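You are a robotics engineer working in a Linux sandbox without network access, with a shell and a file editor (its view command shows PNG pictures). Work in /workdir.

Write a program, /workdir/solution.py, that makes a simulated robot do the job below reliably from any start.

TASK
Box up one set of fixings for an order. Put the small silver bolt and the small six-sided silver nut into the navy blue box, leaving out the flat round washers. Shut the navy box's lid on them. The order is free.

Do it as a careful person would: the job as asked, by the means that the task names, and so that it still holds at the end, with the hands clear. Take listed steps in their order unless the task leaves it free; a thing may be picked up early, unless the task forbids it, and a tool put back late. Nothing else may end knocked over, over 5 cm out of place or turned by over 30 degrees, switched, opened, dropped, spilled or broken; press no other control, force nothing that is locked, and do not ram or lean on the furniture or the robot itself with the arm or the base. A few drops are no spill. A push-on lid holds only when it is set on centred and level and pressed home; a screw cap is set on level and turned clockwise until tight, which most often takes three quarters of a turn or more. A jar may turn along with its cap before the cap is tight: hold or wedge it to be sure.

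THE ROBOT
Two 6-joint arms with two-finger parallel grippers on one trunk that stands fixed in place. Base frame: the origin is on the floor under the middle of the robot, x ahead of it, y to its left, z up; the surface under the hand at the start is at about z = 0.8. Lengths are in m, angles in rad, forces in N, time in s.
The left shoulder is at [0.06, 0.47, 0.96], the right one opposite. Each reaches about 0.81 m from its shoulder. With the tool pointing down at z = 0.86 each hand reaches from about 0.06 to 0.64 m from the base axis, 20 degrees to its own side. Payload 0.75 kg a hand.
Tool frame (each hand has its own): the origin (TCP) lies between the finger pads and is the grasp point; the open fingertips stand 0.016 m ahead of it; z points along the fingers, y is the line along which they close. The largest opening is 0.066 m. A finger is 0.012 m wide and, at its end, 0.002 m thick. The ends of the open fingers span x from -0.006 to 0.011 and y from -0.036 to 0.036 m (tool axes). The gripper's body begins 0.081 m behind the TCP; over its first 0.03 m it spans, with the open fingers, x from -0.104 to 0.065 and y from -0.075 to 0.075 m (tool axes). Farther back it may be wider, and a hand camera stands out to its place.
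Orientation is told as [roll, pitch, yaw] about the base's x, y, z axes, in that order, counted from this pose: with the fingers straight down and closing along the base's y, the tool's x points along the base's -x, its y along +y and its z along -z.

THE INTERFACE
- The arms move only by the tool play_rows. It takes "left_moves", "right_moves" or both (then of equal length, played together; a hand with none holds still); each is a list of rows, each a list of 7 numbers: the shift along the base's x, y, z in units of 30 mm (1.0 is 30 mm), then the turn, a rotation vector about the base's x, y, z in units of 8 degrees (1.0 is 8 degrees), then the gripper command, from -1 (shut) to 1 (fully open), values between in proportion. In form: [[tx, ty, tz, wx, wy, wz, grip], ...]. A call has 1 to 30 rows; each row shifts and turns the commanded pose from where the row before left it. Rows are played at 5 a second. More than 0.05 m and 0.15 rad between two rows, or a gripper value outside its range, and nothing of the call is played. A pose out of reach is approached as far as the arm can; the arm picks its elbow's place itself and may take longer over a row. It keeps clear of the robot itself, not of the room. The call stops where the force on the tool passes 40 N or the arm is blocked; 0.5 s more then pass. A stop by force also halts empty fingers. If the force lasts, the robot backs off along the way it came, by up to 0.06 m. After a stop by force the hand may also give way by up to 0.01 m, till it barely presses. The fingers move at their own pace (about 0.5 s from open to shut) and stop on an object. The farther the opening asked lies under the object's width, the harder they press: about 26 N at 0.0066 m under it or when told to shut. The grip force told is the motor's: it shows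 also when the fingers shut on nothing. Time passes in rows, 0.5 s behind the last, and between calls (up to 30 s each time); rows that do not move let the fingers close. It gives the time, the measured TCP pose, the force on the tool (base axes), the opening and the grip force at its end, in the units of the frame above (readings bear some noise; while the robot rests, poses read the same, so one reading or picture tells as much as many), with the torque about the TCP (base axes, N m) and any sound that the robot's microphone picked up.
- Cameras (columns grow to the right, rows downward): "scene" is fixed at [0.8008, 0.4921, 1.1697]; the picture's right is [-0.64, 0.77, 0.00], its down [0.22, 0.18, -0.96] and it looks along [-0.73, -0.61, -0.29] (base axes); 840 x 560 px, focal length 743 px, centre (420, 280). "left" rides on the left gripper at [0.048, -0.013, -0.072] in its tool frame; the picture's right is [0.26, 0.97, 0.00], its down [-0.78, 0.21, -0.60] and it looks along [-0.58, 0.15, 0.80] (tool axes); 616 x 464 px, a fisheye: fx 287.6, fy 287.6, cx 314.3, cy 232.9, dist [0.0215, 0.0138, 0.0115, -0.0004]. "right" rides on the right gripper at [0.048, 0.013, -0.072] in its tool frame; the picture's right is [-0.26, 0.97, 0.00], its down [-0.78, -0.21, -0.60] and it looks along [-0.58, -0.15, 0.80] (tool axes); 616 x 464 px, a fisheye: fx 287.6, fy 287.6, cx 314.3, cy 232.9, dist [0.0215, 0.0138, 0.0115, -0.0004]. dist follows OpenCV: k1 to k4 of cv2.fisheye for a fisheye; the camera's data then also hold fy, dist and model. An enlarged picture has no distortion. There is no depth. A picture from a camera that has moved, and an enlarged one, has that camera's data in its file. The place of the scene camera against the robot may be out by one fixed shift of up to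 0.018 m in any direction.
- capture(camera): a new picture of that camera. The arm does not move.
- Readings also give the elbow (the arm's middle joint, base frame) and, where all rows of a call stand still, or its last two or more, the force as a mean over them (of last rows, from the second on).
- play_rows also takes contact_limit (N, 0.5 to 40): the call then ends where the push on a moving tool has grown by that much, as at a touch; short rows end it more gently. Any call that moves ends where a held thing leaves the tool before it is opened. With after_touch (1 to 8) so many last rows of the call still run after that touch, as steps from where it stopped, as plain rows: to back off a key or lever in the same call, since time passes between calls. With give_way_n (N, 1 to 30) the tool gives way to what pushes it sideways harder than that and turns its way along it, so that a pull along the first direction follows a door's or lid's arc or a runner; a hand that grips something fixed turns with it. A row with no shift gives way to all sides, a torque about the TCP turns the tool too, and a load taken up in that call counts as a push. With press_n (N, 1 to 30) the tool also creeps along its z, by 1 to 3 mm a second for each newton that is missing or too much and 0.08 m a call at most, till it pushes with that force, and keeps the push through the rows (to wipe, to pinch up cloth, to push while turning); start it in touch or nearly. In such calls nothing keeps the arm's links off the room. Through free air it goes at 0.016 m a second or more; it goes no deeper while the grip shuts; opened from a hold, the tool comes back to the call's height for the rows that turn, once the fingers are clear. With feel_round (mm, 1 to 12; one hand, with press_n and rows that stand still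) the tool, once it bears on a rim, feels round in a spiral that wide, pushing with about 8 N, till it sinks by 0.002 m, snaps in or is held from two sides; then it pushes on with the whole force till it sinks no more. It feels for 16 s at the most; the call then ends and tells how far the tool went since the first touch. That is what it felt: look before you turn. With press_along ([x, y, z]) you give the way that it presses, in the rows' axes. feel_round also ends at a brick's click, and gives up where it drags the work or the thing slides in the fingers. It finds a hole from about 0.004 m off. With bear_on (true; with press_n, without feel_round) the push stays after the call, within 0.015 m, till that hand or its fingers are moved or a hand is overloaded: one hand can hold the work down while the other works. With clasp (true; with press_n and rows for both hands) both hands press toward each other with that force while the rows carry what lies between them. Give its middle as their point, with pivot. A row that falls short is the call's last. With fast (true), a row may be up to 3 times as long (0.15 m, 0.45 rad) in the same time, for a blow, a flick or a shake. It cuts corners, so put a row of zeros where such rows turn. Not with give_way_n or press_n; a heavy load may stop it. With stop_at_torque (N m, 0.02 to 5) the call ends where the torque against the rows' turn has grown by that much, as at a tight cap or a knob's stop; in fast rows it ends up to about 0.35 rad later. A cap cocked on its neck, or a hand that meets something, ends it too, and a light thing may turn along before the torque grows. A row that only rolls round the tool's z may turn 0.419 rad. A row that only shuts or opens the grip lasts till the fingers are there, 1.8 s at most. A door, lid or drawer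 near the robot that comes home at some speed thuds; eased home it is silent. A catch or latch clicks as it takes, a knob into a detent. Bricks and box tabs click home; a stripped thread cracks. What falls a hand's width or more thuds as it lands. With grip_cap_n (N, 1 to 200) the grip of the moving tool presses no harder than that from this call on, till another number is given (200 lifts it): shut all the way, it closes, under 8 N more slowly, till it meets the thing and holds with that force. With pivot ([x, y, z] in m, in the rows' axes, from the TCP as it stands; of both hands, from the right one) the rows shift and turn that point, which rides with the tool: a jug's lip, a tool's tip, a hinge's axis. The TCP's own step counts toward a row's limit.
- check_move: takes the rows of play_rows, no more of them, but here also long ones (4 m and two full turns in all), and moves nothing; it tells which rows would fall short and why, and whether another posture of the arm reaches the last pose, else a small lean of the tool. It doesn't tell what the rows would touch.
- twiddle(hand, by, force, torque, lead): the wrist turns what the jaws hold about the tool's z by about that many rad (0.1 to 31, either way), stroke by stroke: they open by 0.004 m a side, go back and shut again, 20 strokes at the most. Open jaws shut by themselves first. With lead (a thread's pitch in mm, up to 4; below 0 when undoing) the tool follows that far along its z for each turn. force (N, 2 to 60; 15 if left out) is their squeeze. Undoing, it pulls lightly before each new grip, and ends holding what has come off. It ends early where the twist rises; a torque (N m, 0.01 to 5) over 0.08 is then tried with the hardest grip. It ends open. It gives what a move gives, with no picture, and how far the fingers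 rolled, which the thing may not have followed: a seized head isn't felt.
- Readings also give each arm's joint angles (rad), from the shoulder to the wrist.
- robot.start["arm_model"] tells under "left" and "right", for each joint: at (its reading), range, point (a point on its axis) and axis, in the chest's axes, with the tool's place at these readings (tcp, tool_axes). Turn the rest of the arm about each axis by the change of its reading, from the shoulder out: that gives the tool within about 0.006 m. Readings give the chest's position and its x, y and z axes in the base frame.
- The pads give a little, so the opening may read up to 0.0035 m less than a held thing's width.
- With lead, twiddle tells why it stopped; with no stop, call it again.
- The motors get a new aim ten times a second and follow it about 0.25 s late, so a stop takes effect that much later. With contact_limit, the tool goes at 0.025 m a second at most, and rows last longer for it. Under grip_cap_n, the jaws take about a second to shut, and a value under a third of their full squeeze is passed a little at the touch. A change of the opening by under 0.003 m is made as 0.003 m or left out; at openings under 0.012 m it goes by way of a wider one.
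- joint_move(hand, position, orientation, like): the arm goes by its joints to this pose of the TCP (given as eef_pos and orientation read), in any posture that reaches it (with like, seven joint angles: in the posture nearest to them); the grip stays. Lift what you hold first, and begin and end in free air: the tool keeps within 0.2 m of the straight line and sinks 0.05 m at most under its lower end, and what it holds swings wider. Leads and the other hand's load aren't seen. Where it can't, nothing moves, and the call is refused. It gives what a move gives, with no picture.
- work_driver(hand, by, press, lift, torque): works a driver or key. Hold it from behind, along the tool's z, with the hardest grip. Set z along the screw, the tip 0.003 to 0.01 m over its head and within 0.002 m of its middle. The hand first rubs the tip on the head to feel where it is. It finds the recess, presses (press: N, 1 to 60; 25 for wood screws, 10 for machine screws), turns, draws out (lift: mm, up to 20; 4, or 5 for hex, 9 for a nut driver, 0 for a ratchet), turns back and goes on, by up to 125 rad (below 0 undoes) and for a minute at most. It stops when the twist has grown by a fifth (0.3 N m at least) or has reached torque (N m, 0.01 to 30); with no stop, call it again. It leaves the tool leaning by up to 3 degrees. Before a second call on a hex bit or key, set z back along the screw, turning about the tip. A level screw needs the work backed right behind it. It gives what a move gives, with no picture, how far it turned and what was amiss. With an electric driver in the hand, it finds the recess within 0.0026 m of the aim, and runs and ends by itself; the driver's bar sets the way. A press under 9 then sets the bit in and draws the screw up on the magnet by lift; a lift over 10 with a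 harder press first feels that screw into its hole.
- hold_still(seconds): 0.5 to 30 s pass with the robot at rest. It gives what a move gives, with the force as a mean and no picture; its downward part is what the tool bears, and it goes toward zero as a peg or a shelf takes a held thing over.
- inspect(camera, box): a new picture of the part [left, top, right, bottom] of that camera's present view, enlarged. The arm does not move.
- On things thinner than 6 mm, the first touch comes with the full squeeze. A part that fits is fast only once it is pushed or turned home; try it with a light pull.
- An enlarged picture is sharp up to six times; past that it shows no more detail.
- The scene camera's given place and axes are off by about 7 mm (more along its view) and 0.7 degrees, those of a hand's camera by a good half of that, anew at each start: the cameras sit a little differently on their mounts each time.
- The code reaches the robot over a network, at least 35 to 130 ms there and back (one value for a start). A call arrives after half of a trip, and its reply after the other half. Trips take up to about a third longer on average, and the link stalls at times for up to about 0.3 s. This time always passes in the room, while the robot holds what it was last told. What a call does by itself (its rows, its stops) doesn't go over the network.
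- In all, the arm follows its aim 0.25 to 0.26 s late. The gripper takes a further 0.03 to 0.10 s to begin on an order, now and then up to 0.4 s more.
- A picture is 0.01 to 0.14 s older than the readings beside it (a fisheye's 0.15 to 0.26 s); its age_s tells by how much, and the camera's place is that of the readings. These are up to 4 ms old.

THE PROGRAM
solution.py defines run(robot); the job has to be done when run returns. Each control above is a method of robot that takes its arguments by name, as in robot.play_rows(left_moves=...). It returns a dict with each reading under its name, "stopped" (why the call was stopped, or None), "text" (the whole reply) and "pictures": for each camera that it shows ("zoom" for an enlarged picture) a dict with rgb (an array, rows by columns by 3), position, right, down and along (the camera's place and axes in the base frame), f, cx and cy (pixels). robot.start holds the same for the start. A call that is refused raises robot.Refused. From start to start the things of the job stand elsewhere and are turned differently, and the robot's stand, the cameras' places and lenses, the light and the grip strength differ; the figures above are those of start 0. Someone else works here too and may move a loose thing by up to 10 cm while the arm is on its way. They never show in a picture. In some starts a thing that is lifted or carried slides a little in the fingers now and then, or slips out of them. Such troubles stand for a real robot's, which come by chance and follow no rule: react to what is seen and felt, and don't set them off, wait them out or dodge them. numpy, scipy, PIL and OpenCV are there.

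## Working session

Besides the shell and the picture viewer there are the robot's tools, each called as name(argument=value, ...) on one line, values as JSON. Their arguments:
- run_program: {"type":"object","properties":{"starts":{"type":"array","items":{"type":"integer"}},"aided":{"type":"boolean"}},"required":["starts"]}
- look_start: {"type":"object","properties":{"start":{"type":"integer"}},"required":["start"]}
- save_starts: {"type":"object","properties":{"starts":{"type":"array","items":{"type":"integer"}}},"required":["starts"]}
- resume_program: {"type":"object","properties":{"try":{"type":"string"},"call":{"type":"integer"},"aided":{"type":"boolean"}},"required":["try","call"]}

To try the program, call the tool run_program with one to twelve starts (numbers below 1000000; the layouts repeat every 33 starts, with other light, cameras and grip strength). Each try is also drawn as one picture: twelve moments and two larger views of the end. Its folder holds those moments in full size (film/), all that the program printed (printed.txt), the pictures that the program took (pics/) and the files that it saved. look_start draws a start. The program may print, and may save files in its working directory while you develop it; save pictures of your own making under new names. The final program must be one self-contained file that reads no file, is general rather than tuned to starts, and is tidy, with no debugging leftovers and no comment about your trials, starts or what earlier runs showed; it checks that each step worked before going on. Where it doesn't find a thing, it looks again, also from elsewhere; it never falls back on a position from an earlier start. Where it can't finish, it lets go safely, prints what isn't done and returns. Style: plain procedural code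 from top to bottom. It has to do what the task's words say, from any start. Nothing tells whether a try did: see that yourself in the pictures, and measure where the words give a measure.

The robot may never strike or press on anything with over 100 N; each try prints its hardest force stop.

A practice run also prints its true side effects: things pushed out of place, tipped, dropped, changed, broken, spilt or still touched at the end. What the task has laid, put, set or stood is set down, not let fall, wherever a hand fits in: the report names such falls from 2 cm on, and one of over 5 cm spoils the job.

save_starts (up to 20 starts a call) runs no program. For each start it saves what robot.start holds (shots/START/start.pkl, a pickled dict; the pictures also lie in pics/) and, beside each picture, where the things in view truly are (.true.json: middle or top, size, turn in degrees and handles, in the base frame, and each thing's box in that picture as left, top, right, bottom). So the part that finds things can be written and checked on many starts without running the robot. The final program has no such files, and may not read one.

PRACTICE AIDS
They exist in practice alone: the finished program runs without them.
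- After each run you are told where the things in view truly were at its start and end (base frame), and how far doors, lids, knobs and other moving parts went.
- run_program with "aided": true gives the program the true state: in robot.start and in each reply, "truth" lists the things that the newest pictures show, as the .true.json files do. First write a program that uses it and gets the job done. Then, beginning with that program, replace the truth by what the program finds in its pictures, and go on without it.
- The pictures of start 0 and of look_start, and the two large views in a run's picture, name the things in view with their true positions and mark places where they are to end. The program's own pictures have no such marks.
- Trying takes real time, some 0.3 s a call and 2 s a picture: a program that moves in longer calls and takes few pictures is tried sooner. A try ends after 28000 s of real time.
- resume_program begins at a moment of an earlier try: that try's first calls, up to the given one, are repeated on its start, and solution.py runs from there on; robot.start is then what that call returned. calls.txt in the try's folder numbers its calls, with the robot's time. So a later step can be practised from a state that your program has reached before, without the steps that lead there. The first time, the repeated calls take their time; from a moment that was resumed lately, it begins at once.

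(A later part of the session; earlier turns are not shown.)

```bash
cd /workdir; cat dev/src/10_base.py dev/src/20_calib.py
```

```text
"""Put the bolt and the nut into the navy box and shut its lid.

A hand pose is [x, y, z, lean about x, lean about y, yaw] of the point midway
between the fingertips. A box is [x, y, yaw, lid angle], with the hinge on its
own +y side. The arms' readings are off by millimetres and degrees, so each
picture is lined up with a map of the table's grain to get the true hand pose.
"""
import itertools

import cv2
import numpy as np
from scipy.optimize import least_squares
from scipy.spatial.transform import Rotation

TABLE = 0.8
SIDE = {"left": 1.0, "right": -1.0}
FINGERS_DOWN = np.diag([-1.0, 1.0, -1.0])
TIP_AHEAD = 0.016       # fingertips ahead of the TCP
TIP_HALF = 0.005        # half the width of a fingertip
WRIST_BACK = 0.216      # wrist centre behind the fingertips
REACH = 0.588           # shoulder to wrist centre, with the elbow still bent
FULL_OPEN = 0.066
SAFE_Z = TABLE + 0.175  # fingertips clear the open lid
UP = np.array([0.0, 0.0, 1.0, 0.0, 0.0, 0.0])

PART_WIDTH = 0.010
RELEASE = 0.019         # opening that lets go of a part
CARRY = 0.062           # height over the table at which a part is carried

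BOX_HALF = np.array([0.075, 0.046])
BOX_HEIGHT = 0.036
BOX_WALL = 0.004
BOX_FLOOR = TABLE + 0.003
HINGE_Z = TABLE + 0.037
LID_LENGTH = 0.096

# A grid on the table is (corner x, corner y, metres a cell, rows, columns).
MAP = (0.10, -0.55, 0.001, 600, 1100)


# ---------------------------------------------------------------- geometry

def axes_of(pose):
    """Tool axes, as columns, of one hand pose or of an array of them."""
    pose = np.asarray(pose, float)
    lean = Rotation.from_rotvec(pose[..., 3:] * [1, 1, 0])
    yaw = Rotation.from_rotvec(pose[..., 3:] * [0, 0, 1])
    return (lean * yaw).as_matrix() @ FINGERS_DOWN


def wrap(angle, period=2 * np.pi):
    return (angle + period / 2) % period - period / 2


def bearing(arm, point):
    """Direction from the arm's shoulder to a point."""
    return np.arctan2(point[1] - arm["shoulder"][1], point[0] - arm["shoulder"][0])


def pose_of(arm, tips, axes):
    """The hand pose with these fingertips and tool axes."""
    z = axes[:, 2]
    lean = np.array([z[1], -z[0], 0.0]) / np.sinc(np.arccos(np.clip(-z[2], -1, 1)) / np.pi)
    level = Rotation.from_rotvec(-lean).as_matrix() @ axes @ FINGERS_DOWN
    ahead = bearing(arm, tips)
    return np.r_[tips, lean[:2], ahead + wrap(np.arctan2(level[1, 0], level[0, 0]) - ahead)]


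def spin(yaw):
    return np.array([[np.cos(yaw), -np.sin(yaw), 0], [np.sin(yaw), np.cos(yaw), 0], [0, 0, 1]])


def placed(points, x, y, yaw):
    """Points of a thing's own frame in the base frame."""
    return np.asarray(points, float) @ spin(yaw).T + [x, y, 0]


def in_box_frame(points, box):
    return (np.asarray(points, float) - [box[0], box[1], 0]) @ spin(box[2])


def between(start, end, step, turn=0.12):
    """Evenly spaced poses after start, up to and including end."""
    change = end - start
    count = max(np.linalg.norm(change[:3]) / step, (np.hypot(*change[3:5]) + abs(change[5])) / turn)
    return np.linspace(start, end, int(count) + 2)[1:]


def finger_slices(opening, side):
    """Outlines of one finger at several heights, in the hand's frame."""
    slices = []
    for back in np.linspace(0, 0.09, 13):
        half = np.interp(back, [0, 0.055, 0.066, 0.08], [TIP_HALF, 0.023, 0.029, 0.02])
        thick = np.interp(back, [0, 0.05, 0.07], [0.0025, 0.021, 0.025])
        slices.append([[x, side * (opening / 2 + y), -back]
                       for x in np.linspace(-half, half, 5) for y in (0, thick)])
    return np.array(slices)


# ---------------------------------------------------------------- pictures

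def told_camera(picture):
    """Camera axes (as columns) and place according to the readings."""
    u, _, v = np.linalg.svd(np.stack([picture[k] for k in ("right", "down", "along")], 1))
    return u @ v, np.array(picture["position"], float)


def fisheye_radius(picture, angle):
    return angle * np.polyval([*picture["dist"][::-1], 1.0], angle ** 2)


def to_pixels(picture, points):
    """Pixels of points given in the camera's own frame."""
    if picture.get("model") == "fisheye":
        off = np.maximum(np.hypot(points[..., 0], points[..., 1]), 1e-9)
        scale = fisheye_radius(picture, np.minimum(np.arctan2(off, points[..., 2]), 1.6)) / off
    else:
        scale = 1 / np.maximum(points[..., 2], 1e-4)
    focal = [picture["f"], picture.get("fy", picture["f"])]
    return points[..., :2] * scale[..., None] * focal + [picture["cx"], picture["cy"]]


def to_rays(picture, pixels):
    """Unit rays of a hand camera's pixels, in the camera's own frame."""
    flat = (pixels - [picture["cx"], picture["cy"]]) / [picture["f"], picture.get("fy", picture["f"])]
    radius = np.maximum(np.linalg.norm(flat, axis=-1), 1e-9)
    angle = np.arctan(radius)
    if picture.get("model") == "fisheye":
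        table = np.linspace(0, 1.6, 1000)
        angle = np.interp(radius, fisheye_radius(picture, table), table)
    return np.c_[flat * (np.sin(angle) / radius)[:, None], np.cos(angle)]


def camera_of(view):
    """True camera axes and place of a view."""
    axes = axes_of(view["pose"])
    return axes @ view["arm"]["lens_axes"], view["pose"][:3] + axes @ view["arm"]["lens"]


def project(view, points):
    axes, place = camera_of(view)
    return to_pixels(view["picture"], (points - place) @ axes)


def cast(place, points, height):
    """Where the lines from a place through the points meet a level plane."""
    way = points - place
    return place + way * ((height - place[2]) / np.minimum(way[..., 2:], -1e-3))


def grid_round(centre, half, cell):
    count = int(2 * half / cell)
    return centre[0] - half, centre[1] - half, cell, count, count


def grid_points(grid, height):
    x, y, cell, rows, columns = grid
    i, j = np.mgrid[:rows, :columns]
    return np.dstack([x + i * cell, y + j * cell, np.full(i.shape, height)])


def flatten(view, grid, height=TABLE):
    """The picture laid out on a level grid, and which cells it shows."""
    pixels = project(view, grid_points(grid, height)).astype(np.float32)
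    rgb = cv2.remap(view["picture"]["rgb"].astype(np.float32), pixels, None, cv2.INTER_LINEAR)
    return rgb, cv2.remap(view["clear"], pixels, None, cv2.INTER_NEAREST) > 0


def blueness(rgb):
    """About -0.6 on the wood, 0 on metal and 0.4 on the navy box."""
    soft = cv2.GaussianBlur(rgb, (0, 0), 0.8)
    return (soft[..., 2] - soft[..., 0]) / (soft[..., 2] + soft[..., 0] + 12)


def is_wood(rgb):
    red = np.ascontiguousarray(rgb[..., 0])
    return (blueness(rgb) < -0.2) & (red > 45) & (red > 0.55 * cv2.dilate(red, np.ones((5, 5))))


def grow(mask, cells):
    disc = cv2.getStructuringElement(cv2.MORPH_ELLIPSE, (2 * cells + 1, 2 * cells + 1))
    return cv2.dilate(mask.astype(np.uint8), disc) > 0


def make_view(arm, picture):
    """A picture with its hand pose and a mask of what the fingers leave clear."""
    axes, place = told_camera(picture)
    tool = axes @ arm["lens_axes"].T
    told = pose_of(arm, place - tool @ arm["told_lens"], tool)
    hidden = np.zeros(picture["rgb"].shape[:2], np.uint8)
    if picture.get("model") == "fisheye":
        rows, columns = np.indices(hidden.shape)
        hidden[np.hypot(columns - picture["cx"], rows - picture["cy"]) > 1.16 * picture["f"]] = 1
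    for side in (-1, 1):
        slices = (finger_slices(arm["opening"], side) - arm["lens"]) @ arm["lens_axes"]
        pixels = np.clip(to_pixels(picture, slices), -2e4, 2e4).astype(np.int32)
        for low, high in zip(pixels, pixels[1:]):
            cv2.fillConvexPoly(hidden, cv2.convexHull(np.vstack([low, high])), 1)
    clear = ~grow(hidden, int(0.012 * picture["f"]))
    return {"arm": arm, "picture": picture, "told": told, "pose": told + arm["error"],
            "clear": clear.astype(np.uint8)}


# ---------------------------------------------------------------- moving

def make_arm(start, name):
    arm = {"name": name, "error": np.zeros(6), "grip": FULL_OPEN,
           "shoulder": np.add(start["arm_model"][name]["point"][1], start["chest position"])}
    take_readings(arm, start)
    arm["aim"] = arm["told"].copy()
    axes, place = told_camera(start["pictures"][name])
    arm["lens_axes"] = axes_of(arm["told"]).T @ axes
    arm["lens"] = arm["told_lens"] = axes_of(arm["told"]).T @ (place - arm["told"][:3])
    return arm


def take_readings(arm, reply):
    axes = Rotation.from_euler("xyz", reply[arm["name"] + "_orientation"]).as_matrix() @ FINGERS_DOWN
    arm["told"] = pose_of(arm, reply[arm["name"] + "_eef_pos"] + TIP_AHEAD * axes[:, 2], axes)
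    arm["opening"] = reply[arm["name"] + "_opening"]


def where(arm):
    """Best knowledge of the hand's true pose."""
    return arm["told"] + arm["error"]


def play(robot, arm, aims, step=0.025, rest=1):
    """Lead the commanded pose through the aims. False if the call was stopped."""
    poses = [arm["aim"]]
    for aim in aims:
        poses.extend(between(poses[-1], aim, step))
    poses = np.array(poses + [poses[-1]] * rest)
    axes = axes_of(poses)
    shifts = np.diff(poses[:, :3] - TIP_AHEAD * axes[:, :, 2], axis=0) / 0.03
    turns = Rotation.from_matrix(axes[1:] @ axes[:-1].transpose(0, 2, 1)).as_rotvec() / np.radians(8)
    rows = np.c_[shifts, turns, np.full(len(turns), 2 * arm["grip"] / FULL_OPEN - 1)].tolist()
    for first in range(0, len(rows), 30):
        reply = robot.play_rows(**{arm["name"] + "_moves": rows[first:first + 30]})
        take_readings(arm, reply)
        if reply["stopped"]:
            print("Move stopped:", reply["stopped"])
            arm["aim"] = arm["told"].copy()
            return False
    arm["aim"] = poses[-1]
    return True


def nudge(robot, arm, change, step=0.01):
    return play(robot, arm, [arm["aim"] + change], step)


def set_grip(robot, arm, opening):
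    arm["grip"] = float(np.clip(opening, 0, FULL_OPEN))
    play(robot, arm, [], rest=4)


# ---------------------------------------------------------------- calibration

def find_lens(arm, pictures):
    """Place the camera on its hand from where the two open fingertips show."""
    backdrop = np.max([p["rgb"][..., 0] for p in pictures], axis=0).astype(np.float32)
    normal, moment = np.zeros((3, 3)), np.zeros(3)
    for side in (-1, 1):
        corner = np.array([TIP_HALF, side * arm["opening"] / 2, 0])
        probe = np.array([corner, corner + [0.001, 0, 0], corner - [0, side * 0.001, 0]])
        centre, *beside = to_pixels(pictures[0], (probe - arm["told_lens"]) @ arm["lens_axes"])
        outward = sum((p - centre) / np.linalg.norm(p - centre) for p in beside)
        patch = cv2.getRectSubPix(backdrop, (101, 101), tuple(centre))
        patch = cv2.resize(patch, None, fx=5, fy=5, interpolation=cv2.INTER_CUBIC)
        dark = patch < (np.percentile(patch, 3) + np.percentile(patch, 80)) / 2
        _, labels, stats, _ = cv2.connectedComponentsWithStats(dark.astype(np.uint8))
        finger = np.argwhere(labels == 1 + np.argmax(stats[1:, 4]))[:, ::-1]
        out = finger @ outward
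        pixel = centre + (finger[out > out.max() - 2].mean(0) - 252) / 5
        ray = arm["lens_axes"] @ to_rays(pictures[0], pixel[None])[0]
        normal += np.eye(3) - np.outer(ray, ray)
        moment += corner - ray * (ray @ corner)
    lens = np.linalg.solve(normal, moment)
    if np.linalg.norm(lens - arm["told_lens"]) < 0.02:
        arm["lens"] = lens


def grain_of(view):
    """The wood's grain on the map grid, and a weight that is zero off the wood."""
    rgb, shown = flatten(view, MAP)
    wood = ~grow(~(shown & is_wood(rgb)), 3)
    place = camera_of(view)[1]
    far = np.linalg.norm(grid_points(MAP, TABLE) - place, axis=2)
    steep = (place[2] - TABLE) / far
    wood = (wood & (far / steep < 0.75) & (steep > 0.35)).astype(np.float32)
    shade = np.log(rgb[..., 1] + 10) * wood
    fine, broad = (cv2.GaussianBlur(shade, (0, 0), s) / (cv2.GaussianBlur(wood, (0, 0), s) + 1e-6)
                   for s in (1.0, 5.0))
    return np.clip(fine - broad, -0.12, 0.12) * wood, (wood * (steep / far) ** 4).astype(np.float32)


def match_grain(one, other, search):
    """Pairs of table points at which two grain pictures show the same patch."""
    half, pairs = 18, []
    reach = half + search
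    shared = cv2.blur(((one[1] > 0) & (other[1] > 0)).astype(np.float32), (2 * half + 1,) * 2) > 0.85
    stride = int(np.clip(np.sqrt(shared.sum() / 120), 8, 30))
    for i in range(reach, MAP[3] - reach, stride):
        for j in range(reach, MAP[4] - reach, stride):
            if not shared[i, j]:
                continue
            score = cv2.matchTemplate(other[0][i - reach:i + reach + 1, j - reach:j + reach + 1],
                                      one[0][i - half:i + half + 1, j - half:j + half + 1],
                                      cv2.TM_CCOEFF_NORMED)
            _, best, _, (b, a) = cv2.minMaxLoc(score)
            if best < 0.6 or not (0 < a < 2 * search and 0 < b < 2 * search):
                continue
            peak = score[a - 1:a + 2, b - 1:b + 2].astype(float)
            slope = np.array([peak[2, 1] - peak[0, 1], peak[1, 2] - peak[1, 0]]) / 2
            cross = (peak[0, 2] + peak[2, 0] - peak[0, 0] - peak[2, 2]) / 4
            curve = np.array([[2 * best - peak[0, 1] - peak[2, 1], cross],
                              [cross, 2 * best - peak[1, 0] - peak[1, 2]]])
            if np.linalg.eigvalsh(curve)[0] > 0.01:
                shift = np.array([a, b]) - search + np.clip(np.linalg.solve(curve, slope), -1, 1)
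                pairs.append([[i, j, 0], [i + shift[0], j + shift[1], 0]])
    return np.reshape(pairs, (-1, 2, 3)) * MAP[2] + [MAP[0], MAP[1], TABLE]


def rays_to(view, points):
    axes, place = camera_of(view)
    return (points - place) @ axes


def landing(camera, rays):
    axes, place = camera
    return cast(place, place + rays @ axes.T, TABLE)[:, :2]


def softened(misses):
    """Misses in half millimetres, with the large ones counting for little."""
    misses = misses.ravel() / 0.0005
    return np.sign(misses) * np.sqrt(np.log1p(misses ** 2))


def survey_misses(errors, views, links):
    """How badly pose errors (one for each view) fit the matches and the readings."""
    errors = errors.reshape(-1, 6)
    cameras = [camera_of({**view, "pose": view["told"] + error}) for view, error in zip(views, errors)]
    misses = [softened(landing(cameras[a], rays_a) - landing(cameras[b], rays_b))
              for a, b, rays_a, rays_b in links]
    for name in SIDE:
        own = errors[[view["arm"]["name"] == name for view in views]]
        misses.append(own.mean(0) / np.repeat([0.001, 0.05], 3))
        misses.append(((own - own.mean(0)) / np.repeat([0.002, 0.01], 3)).ravel())
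    return np.concatenate(misses)


def map_table(views):
    """Correct the views' poses till their grain agrees, and blend it into one map."""
    errors = np.zeros((len(views), 6))
    for search, both_hands in ((25, False), (25, True), (4, True)):
        grains = [grain_of(view) for view in views]
        links = []
        for a, b in itertools.combinations(range(len(views)), 2):
            if both_hands or views[a]["arm"] is views[b]["arm"]:
                pairs = match_grain(grains[a], grains[b], search)
                links.append((a, b, rays_to(views[a], pairs[:, 0]), rays_to(views[b], pairs[:, 1])))
        errors = least_squares(survey_misses, errors.ravel(), x_scale=0.01, max_nfev=25, ftol=1e-4,
                               args=(views, links)).x.reshape(-1, 6)
        for view, error in zip(views, errors):
            view["pose"] = view["told"] + error
            view["arm"]["error"] = error
    grains = [grain_of(view) for view in views]
    weight = sum(w for _, w in grains)
    return sum(g * w for g, w in grains) / (weight + 1e-6), weight


def view_misses(error, view, rays, points):
    seen = landing(camera_of({**view, "pose": view["told"] + error}), rays)
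    return np.r_[softened(seen - points), (error - view["arm"]["error"]) / np.repeat([0.003, 0.015], 3)]


def look(robot, arm, grain):
    """Take a picture with a hand, and correct that hand's pose by the grain in it."""
    view = make_view(arm, robot.capture(camera=arm["name"])["pictures"][arm["name"]])
    for search in (22, 3):
        pairs = match_grain(grain_of(view), grain, search)
        if len(pairs) < 12:
            view["pose"] = view["told"] + arm["error"]
            break
        fit = least_squares(view_misses, view["pose"] - view["told"], x_scale=0.01, ftol=1e-5,
                            args=(view, rays_to(view, pairs[:, 0]), pairs[:, 1, :2]))
        view["pose"] = view["told"] + fit.x
    arm["error"] = view["pose"] - view["told"]
    arm["told"] = view["told"]
    return view


def enlarge(robot, view, point, half):
    """An enlarged view of the square round a point; the hand has not moved since view."""
    corners = project(view, point + half * np.array([[1, 1, 0], [1, -1, 0], [-1, 1, 0], [-1, -1, 0]]))
    size = view["clear"].shape[::-1]
    low = np.clip(corners.min(0), 0, np.subtract(size, 24))
    high = np.clip(corners.max(0), low + 24, size)
    reply = robot.inspect(camera=view["arm"]["name"], box=[int(v) for v in (*low, *high)])
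    return make_view(view["arm"], reply["pictures"]["zoom"])


def rest_pose(arm):
    return np.array([0.29, 0.41 * SIDE[arm["name"]], TABLE + 0.24, 0, 0, 0])


def survey(robot, arms):
    """Pictures of the whole work area from both hands, which end up at rest."""
    views = []
    for arm in sorted(arms, key=lambda a: abs(a["told"][1]), reverse=True):
        name, side = arm["name"], SIDE[arm["name"]]
        other = next(a for a in arms if a is not arm)
        inner = max(0.06, side * other["told"][1] + 0.24)
        pictures = [robot.start["pictures"][name]]
        stops = [[x, side * y, TABLE + z, 0, 0, 0]
                 for x, y, z in ((0.26, inner, 0.24), (0.41, max(inner, 0.1), 0.22), (0.44, 0.28, 0.2))]
        for stop in (*stops, rest_pose(arm)):
            play(robot, arm, [np.array(stop)], rest=3)
            pictures.append(robot.capture(camera=name)["pictures"][name])
        find_lens(arm, pictures)
        views += [make_view(arm, picture) for picture in pictures]
    return views
```

```bash
cd /workdir; cat dev/src/30_find.py
```

```text
# ---------------------------------------------------------------- shapes

def block(xs, ys, zs):
    return np.array(list(itertools.product(xs, ys, zs)), float)


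def prism(radius, sides, low, high):
    angles = np.arange(sides) * 2 * np.pi / sides
    return np.array([[radius * np.cos(a), radius * np.sin(a), z] for a in angles for z in (low, high)])


def lid_point(box, along, radius, angle):
    """A point that far along the hinge and from it, at that lid angle."""
    own = [along, BOX_HALF[1] - radius * np.cos(angle), HINGE_Z + radius * np.sin(angle)]
    return placed(own, *box[:3])


def box_solids(box):
    body = block(BOX_HALF[0] * np.array([-1, 1]), BOX_HALF[1] * np.array([-1, 1]), (TABLE, HINGE_Z))
    lid = [lid_point(box, along, radius, box[3])
           for along in (-BOX_HALF[0], BOX_HALF[0]) for radius in (0, LID_LENGTH)]
    return [placed(body, *box[:3]), np.array(lid)]


def part_shapes():
    """For each kind of part, the convex solids of one lying on a level top."""
    lying = Rotation.from_euler("zy", [90, 97], degrees=True).as_matrix().T
    bolt = [prism(0.0057, 6, -0.0140, -0.0100), prism(0.0029, 12, -0.0100, 0.0060)]
    return {"bolt": [solid @ lying + [0, 0, 0.0036] for solid in bolt],
            "nut": [prism(0.0057, 6, 0.0003, 0.0048)],
            "washer": [prism(0.009, 24, 0, 0.0015)]}


def outline_sum(solids, place, grid, height, values):
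    """Sum of a grid's values, and count of its cells, behind the solids as seen from a place."""
    cells = [(cast(place, solid, height)[:, :2] - grid[:2]) / grid[2] for solid in solids]
    low = np.clip(np.vstack(cells).min(0), 0, np.subtract(grid[3:], 1)).astype(int)
    high = np.clip(np.vstack(cells).max(0) + 2, low + 1, grid[3:]).astype(int)
    mask = np.zeros(high - low, np.uint8)
    for corners in cells:
        corners = np.clip((corners - low)[:, ::-1] * 16, -1e6, 1e6).round().astype(np.int32)
        cv2.fillConvexPoly(mask, cv2.convexHull(corners), 1, shift=4)
    return float((values[low[0]:high[0], low[1]:high[1]] * mask).sum()), int(mask.sum())


def climb(score, start, steps, rounds):
    """Pattern search for the highest score; the steps are halved each round."""
    best, at = score(start), np.array(start, float)
    moves = np.vstack([steps, -np.asarray(steps)])
    for _ in range(rounds):
        improved = True
        while improved:
            improved = False
            for change in moves:
                value = score(at + change)
                if value > best:
                    best, at, improved = value, at + change, True
        moves = moves / 2
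    return best, at


# ---------------------------------------------------------------- finding the box

def box_evidence(view, grain):
    """For each map cell: positive where the box may hide it, negative where it can't."""
    rgb, shown = flatten(view, MAP)
    navy = (blueness(rgb) > 0.3) & (rgb[..., 1] > 1.45 * rgb[..., 0]) & (rgb[..., 0] < 70)
    evidence = np.where(navy | grow(grain[1] > 0, 3), 1.0, -0.1)
    evidence[is_wood(rgb)] = -1
    return (evidence * shown).astype(np.float32), navy & shown


def fit_box(views, grain, guess=None):
    """The box whose outline fits the views best, and how well, from 0 to 1.

    With a guess, only boxes close to it are tried.
    """
    evidence, navy = zip(*(box_evidence(view, grain) for view in views))
    places = [camera_of(view)[1] for view in views]

    def total(box, values):
        solids = box_solids(box)
        return sum(outline_sum(solids, place, MAP, TABLE, v)[0] for place, v in zip(places, values))

    def score(box):
        if not 0 <= box[3] <= 2.7:
            return -np.inf
        drift = 0 if guess is None else np.abs(box - guess) @ [12000, 12000, 600, 600]
        return total(box, evidence) - drift

    steps = np.diag([0.008, 0.008, 0.12, 0.16])
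    if guess is not None:
        starts = [guess]
    else:
        votes = cv2.blur(np.sum(navy, 0).astype(np.float32), (81, 81))
        centre = np.array(np.unravel_index(votes.argmax(), votes.shape)) * MAP[2] + MAP[:2]
        rough = [climb(score, [*centre, yaw, lid], 2 * steps, 2)
                 for yaw in np.radians(np.arange(0, 360, 45)) for lid in (0.4, 1.9)]
        starts = [box for _, box in sorted(rough, key=lambda fit: -fit[0])[:3]]
    box = max((climb(score, start, steps, 5) for start in starts), key=lambda fit: fit[0])[1]
    return box, total(box, evidence) / (total(box, np.abs(evidence)) + 300)


# ---------------------------------------------------------------- finding the parts

def metal_blobs(view, grid, height):
    """Masks on the grid of the small silvery things that a view shows, with their middles."""
    rgb, shown = flatten(view, grid, height)
    cell = grid[2]
    small = cv2.resize(rgb, None, fx=cell / 0.002, fy=cell / 0.002, interpolation=cv2.INTER_AREA)
    ground = cv2.resize(cv2.medianBlur(small.astype(np.uint8), 17), shown.shape[::-1]).astype(np.float32)
    soft = cv2.GaussianBlur(rgb, (0, 0), max(0.6, 0.0003 / cell))
    blue, ground_blue = blueness(rgb), blueness(ground)
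    on_wood = (blue > 0.55 * ground_blue) & (soft[..., 0] > 0.27 * ground[..., 0])
    on_dark = (blue > -0.2) & (soft[..., 0] > 1.4 * ground[..., 0] + 10)
    metal = (np.where(ground_blue < -0.2, on_wood, on_dark) & shown).astype(np.uint8)
    metal = ~grow(~grow(metal, int(0.0007 / cell)), int(0.0007 / cell))
    _, labels, stats, _ = cv2.connectedComponentsWithStats((~metal).astype(np.uint8), connectivity=4)
    metal |= (stats[:, 4] * cell ** 2 < 60e-6)[labels]
    metal = grow(~grow(~metal, round(0.0016 / cell)), round(0.0016 / cell))
    count, labels, stats, middles = cv2.connectedComponentsWithStats(metal.astype(np.uint8))
    wood, blobs = is_wood(rgb), []
    for k in range(1, count):
        if 35e-6 < stats[k, 4] * cell ** 2 < 330e-6 and max(stats[k, 2:4]) * cell < 0.028:
            blob = labels == k
            ring = grow(blob, round(0.005 / cell)) & ~grow(blob, round(0.002 / cell)) & shown
            lies_on_wood = np.median(ground_blue[blob]) < -0.2
            if ring.any() and np.mean(wood[ring] == lies_on_wood) > 0.7:
                blobs.append((blob, middles[k, ::-1] * cell + grid[:2]))
    return blobs


def fit_part(view, grid, blob, middle, floor):
    """The kind and pose of the part whose outline fits a blob best."""
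    place, values, fits = camera_of(view)[1], blob.astype(np.float32), []
    size = values.sum()
    for kind, shape in part_shapes().items():
        def overlap(at):
            solids = [placed(solid, *at) + [0, 0, floor] for solid in shape]
            shared, drawn = outline_sum(solids, place, grid, floor + 0.003, values)
            return shared / (drawn + size - shared)

        centre = np.mean([solid.mean(0) for solid in shape], 0)
        period = {"bolt": 360, "nut": 60, "washer": 15}[kind]
        starts = [[*(middle - placed(centre, 0, 0, yaw)[:2]), yaw]
                  for yaw in np.radians(np.arange(0, period, 15))]
        for start in sorted(starts, key=overlap)[-4:]:
            fit, at = climb(overlap, start, np.diag([0.0008, 0.0008, 0.12]), 4)
            fits.append({"kind": kind, "at": np.array([at[0], at[1], floor]), "yaw": at[2], "fit": fit})
    return max(fits, key=lambda part: part["fit"])


def floor_at(point, box):
    """Height of what a part at this place lies on."""
    inside = np.all(np.abs(in_box_frame([point[0], point[1], 0], box)[:2]) < BOX_HALF)
    return BOX_FLOOR if inside else TABLE


def spots_in(view, box):
    """Places where a view shows something small and silvery that is not the box itself."""
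    place, spots = camera_of(view)[1], []
    for _, middle in metal_blobs(view, MAP, TABLE + 0.004):
        spot = np.r_[middle, TABLE + 0.004]
        if box_distance(np.linspace(spot, place, 200), box).min() > 0.001:
            spots.append(spot)
    return spots


def identify(robot, view, spot, box):
    """The part at a spot, from an enlarged picture, or None."""
    floor = floor_at(spot, box)
    close = enlarge(robot, view, np.array([spot[0], spot[1], floor + 0.003]), 0.022)
    grid = grid_round(spot, 0.026, 0.0002)
    blobs = metal_blobs(close, grid, floor + 0.003)
    if not blobs:
        return None
    blob, middle = min(blobs, key=lambda found: np.linalg.norm(found[1] - spot[:2]))
    part = fit_part(close, grid, blob, middle, floor)
    return part if part["fit"] > 0.62 else None
```

```bash
cd /workdir; cat dev/src/40_plan.py
```

```text
# ---------------------------------------------------------------- planning

def corner_distance(*gaps):
    """Signed distance to a solid, from the signed gaps to its faces."""
    gaps = np.array(gaps)
    return np.linalg.norm(np.maximum(gaps, 0), axis=0) + np.minimum(gaps.max(0), 0)


def box_distance(points, box):
    """Distance of points to the box's walls and lid."""
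    x, y, z = np.moveaxis(in_box_frame(points, box), -1, 0)
    outside = corner_distance(abs(x) - BOX_HALF[0], abs(y) - BOX_HALF[1])
    walls = corner_distance(abs(outside + BOX_WALL / 2) - BOX_WALL / 2, z - TABLE - BOX_HEIGHT)
    out, up = BOX_HALF[1] - y, z - HINGE_Z
    radius, off = out * np.cos(box[3]) + up * np.sin(box[3]), up * np.cos(box[3]) - out * np.sin(box[3])
    lid = corner_distance(abs(x) - BOX_HALF[0], abs(radius - LID_LENGTH / 2) - LID_LENGTH / 2, abs(off) - 0.002)
    return np.minimum(walls, lid)


def hand_points(arm, opening):
    """Points on the fingers, rail, motor and cameras, and on the camera's line to the fingertips."""
    span = np.linspace
    return np.vstack([
        *(finger_slices(opening, side)[:, [0, 1, -2, -1]].reshape(-1, 3) for side in (-1, 1)),
        block(span(-0.021, 0.021, 3), span(-0.077, 0.077, 10), (-0.088, -0.112)),
        block(span(-0.032, 0.032, 3), span(-0.04, 0.04, 3), (-0.11, -0.135, -0.16, -0.19)),
        block(span(-0.106, -0.055, 4), span(-0.026, 0.026, 4), (-0.122, -0.15)),
        block(*[(-0.011, 0.011)] * 3) + arm["told_lens"] + [0.007, 0, -0.01],
        span(arm["lens"] * 0.2, arm["lens"], 8)])


def clearance(arm, poses, opening, box, others, load=()):
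    """For each pose, the room between the hand with its load and everything round it."""
    own = np.vstack([hand_points(arm, opening), *load])
    points = poses[:, None, :3] + own @ axes_of(poses).transpose(0, 2, 1)
    plinth = points - arm["shoulder"] - [0.128, 0, -0.125]
    room = np.minimum(box_distance(points, box), corner_distance(plinth[..., 0], plinth[..., 2]))
    room = np.minimum(room, np.where(own[:, 2] < -0.05, points[..., 2] - TABLE, 1))
    for other in others:
        room = np.minimum(room, np.linalg.norm(points - other, axis=2) - 0.011)
    return (room + 0.07 * np.minimum(own[:, 2], 0)).min(1)


def stretch(arm, poses):
    """Distance from the shoulder to the wrist."""
    return np.linalg.norm(poses[..., :3] - WRIST_BACK * axes_of(poses)[..., 2] - arm["shoulder"], axis=-1)


def in_reach(arm, poses):
    """The poses, leant away from the shoulder as far as the arm needs to get there."""
    poses = np.array(poses, float)
    ahead = bearing(arm, poses.T)
    for _ in range(6):
        more = np.clip((stretch(arm, poses) - REACH) / WRIST_BACK, 0, 0.15)
        poses[..., 3] += more * np.sin(ahead)
        poses[..., 4] -= more * np.cos(ahead)
    return poses


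def raised(arm, poses, height, slant=False):
    """Poses at a height over these: straight up, or back along the fingers."""
    poses = np.array(poses, float)
    fingers = axes_of(poses)[..., 2]
    poses[..., :3] += height * (fingers / fingers[..., 2:] if slant else UP[:3])
    return in_reach(arm, poses)


def cheapest(arm, poses, costs, styles, box, others, load=()):
    """The best plan among poses and (opening, slant, cost) styles, or None.

    A stretched arm, a wrist wound far round and little room on the way all add to the cost.
    """
    far, wound = stretch(arm, poses), abs(poses[:, 5] - bearing(arm, poses.T))
    costs = costs + 15 * np.maximum(far - 0.56, 0) + 0.08 * wound ** 2
    order = [k for k in np.argsort(costs) if far[k] < REACH and wound[k] < 2.5]
    best = {"cost": 12.0}
    for (opening, slant, extra), first in itertools.product(styles, range(0, len(order), 200)):
        batch = np.array(order[first:first + 200])
        total, room = costs[batch] + extra, np.ones(len(batch))
        for height in (0, 0.035, 0.015, 0.06, 0.09, 0.12):
            alive = total < best["cost"]
            if alive.any():
                way = raised(arm, poses[batch[alive]], height, slant)
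                room[alive] = np.minimum(room[alive], clearance(arm, way, opening, box, others, load))
                total = costs[batch] + extra + 5 * np.maximum(1 - room / 0.012, 0) ** 2
        if total.min() < best["cost"]:
            best = {"pose": poses[batch[total.argmin()]], "opening": opening, "slant": slant, "cost": total.min()}
    return best if "pose" in best else None


def tip_corners(opening):
    return block((-TIP_HALF, TIP_HALF), (-opening / 2 - 0.002, opening / 2 + 0.002), (0,))


def plan_grasp(arm, part, box, others):
    """How to take a bolt across its shank or a nut across its flats, or None."""
    period = 180 if part["kind"] == "bolt" else 60
    facing, skew, pitch, roll = np.radians(list(itertools.product(
        range(0, 360, period), (-24, -12, 0, 12, 24), range(-40, 41, 8), (-10, -5, 0, 5, 10)))).T
    turns = Rotation.from_euler("xyz", np.c_[roll, pitch, part["yaw"] + facing + skew])
    poses = []
    for axes, tilt in zip(turns.as_matrix() @ FINGERS_DOWN, pitch):
        pinch = axes[:, 0] * [1, 1, 0] * np.clip(-tilt / 0.6, -1, 1) * 0.003
        lowest = (tip_corners(PART_WIDTH) @ axes[2]).min()
        poses.append(pose_of(arm, part["at"] - pinch - [0, 0, lowest], axes))
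    styles = ((0.026, False, 0), (0.026, True, 0.3), (0.018, False, 1), (0.018, True, 1.3))
    return cheapest(arm, np.array(poses), 9 * skew ** 2 + 5 * pitch ** 2 + 70 * roll ** 2, styles, box, others)


def load_of(part, pose):
    """The corners of a part in the frame of the hand that takes it at this pose."""
    corners = placed(np.vstack(part_shapes()[part["kind"]]), 0, 0, part["yaw"]) + part["at"]
    return (corners - pose[:3]) @ axes_of(pose)


def plan_set_down(arm, load, sites, tilts, box, others):
    """How to set the load down at one of the (x, y, z, cost) sites, or None."""
    leans = [(0, 0)] + [(tilt * np.cos(way), tilt * np.sin(way))
                        for tilt in np.radians(tilts) for way in np.radians(range(0, 360, 30))]
    turns = np.array([[0, 0, 0, *lean, bearing(arm, sites[0]) + yaw]
                      for lean in leans for yaw in np.radians(range(-135, 136, 15))])
    turns[:, 2] = 0.002 - (axes_of(turns)[:, 2] @ np.vstack([load, tip_corners(RELEASE)]).T).min(1)
    poses = (turns + np.pad(sites[:, None, :3], ((0, 0), (0, 0), (0, 3)))).reshape(-1, 6)
    costs = np.repeat(sites[:, 3], len(turns)) + 3 * (poses[:, 3:5] ** 2).sum(1)
    return cheapest(arm, poses, costs, [(RELEASE, False, 0)], box, others, [load])


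def plan_into_box(arm, load, box, others):
    own = block((-0.042, -0.025, 0, 0.025, 0.042), (-0.016, -0.008, 0, 0.01), (BOX_FLOOR,))
    sites = np.c_[placed(own, *box[:3]), 10 * abs(abs(own[:, 0]) - 0.025)]
    return plan_set_down(arm, load, sites, (8, 16, 24, 32), box, others)


def plan_handover(arm, load, box, others, grain):
    """How to lay the load on bare table where both arms reach it well, or None."""
    bare = ~grow(grain[1] == 0, 35)
    points = grid_points(MAP, TABLE)[::20, ::20][bare[::20, ::20]]
    farther = np.hypot(points[:, 0] - arm["shoulder"][0], abs(points[:, 1]) + abs(arm["shoulder"][1]))
    room = np.min([box_distance(points + [0, 0, z], box) for z in (0.02, 0.08, 0.125)], 0)
    for other in others:
        room = np.minimum(room, np.linalg.norm(points - other, axis=1) + 0.03)
    costs = (30 * np.maximum(farther - 0.57, 0) + 25 * np.maximum(0.08 - room, 0)
             + np.linalg.norm(points - where(arm)[:3], axis=1))
    sites = np.c_[points, costs][np.argsort(costs)[:12]]
    return plan_set_down(arm, load, sites, (10, 20), box, others) if len(sites) else None


def plan_transfer(arms, part, box, others):
    """The arm and grasp for a part, and whether it goes straight into the box or is handed over."""
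    choices = []
    for arm in arms:
        grasp = plan_grasp(arm, part, box, others)
        if grasp:
            drop = plan_into_box(arm, load_of(part, grasp["pose"]), box, others)
            if drop:
                choices.append((grasp["cost"] + drop["cost"], arm, grasp, True))
            if not part.get("handed over"):
                choices.append((grasp["cost"] + 3.5, arm, grasp, False))
    return min(choices, key=lambda choice: choice[0])[1:] if choices else None


def plan_carry(arm, start, end, box, others, load):
    """The lowest way from one pose to another that has room."""
    for height in (0, 0.03, 0.06, 0.09):
        way = [start, raised(arm, start, height), raised(arm, end, height), end]
        poses = in_reach(arm, np.vstack([between(a, b, 0.008) for a, b in zip(way, way[1:])]))
        room = clearance(arm, poses, PART_WIDTH, box, others, [load])
        if room.min() > min(0.016, room[0] - 0.002, room[-1] - 0.002):
            return way[1:]
    return [raised(arm, start, SAFE_Z - start[2]), raised(arm, end, SAFE_Z - end[2]), end]
```

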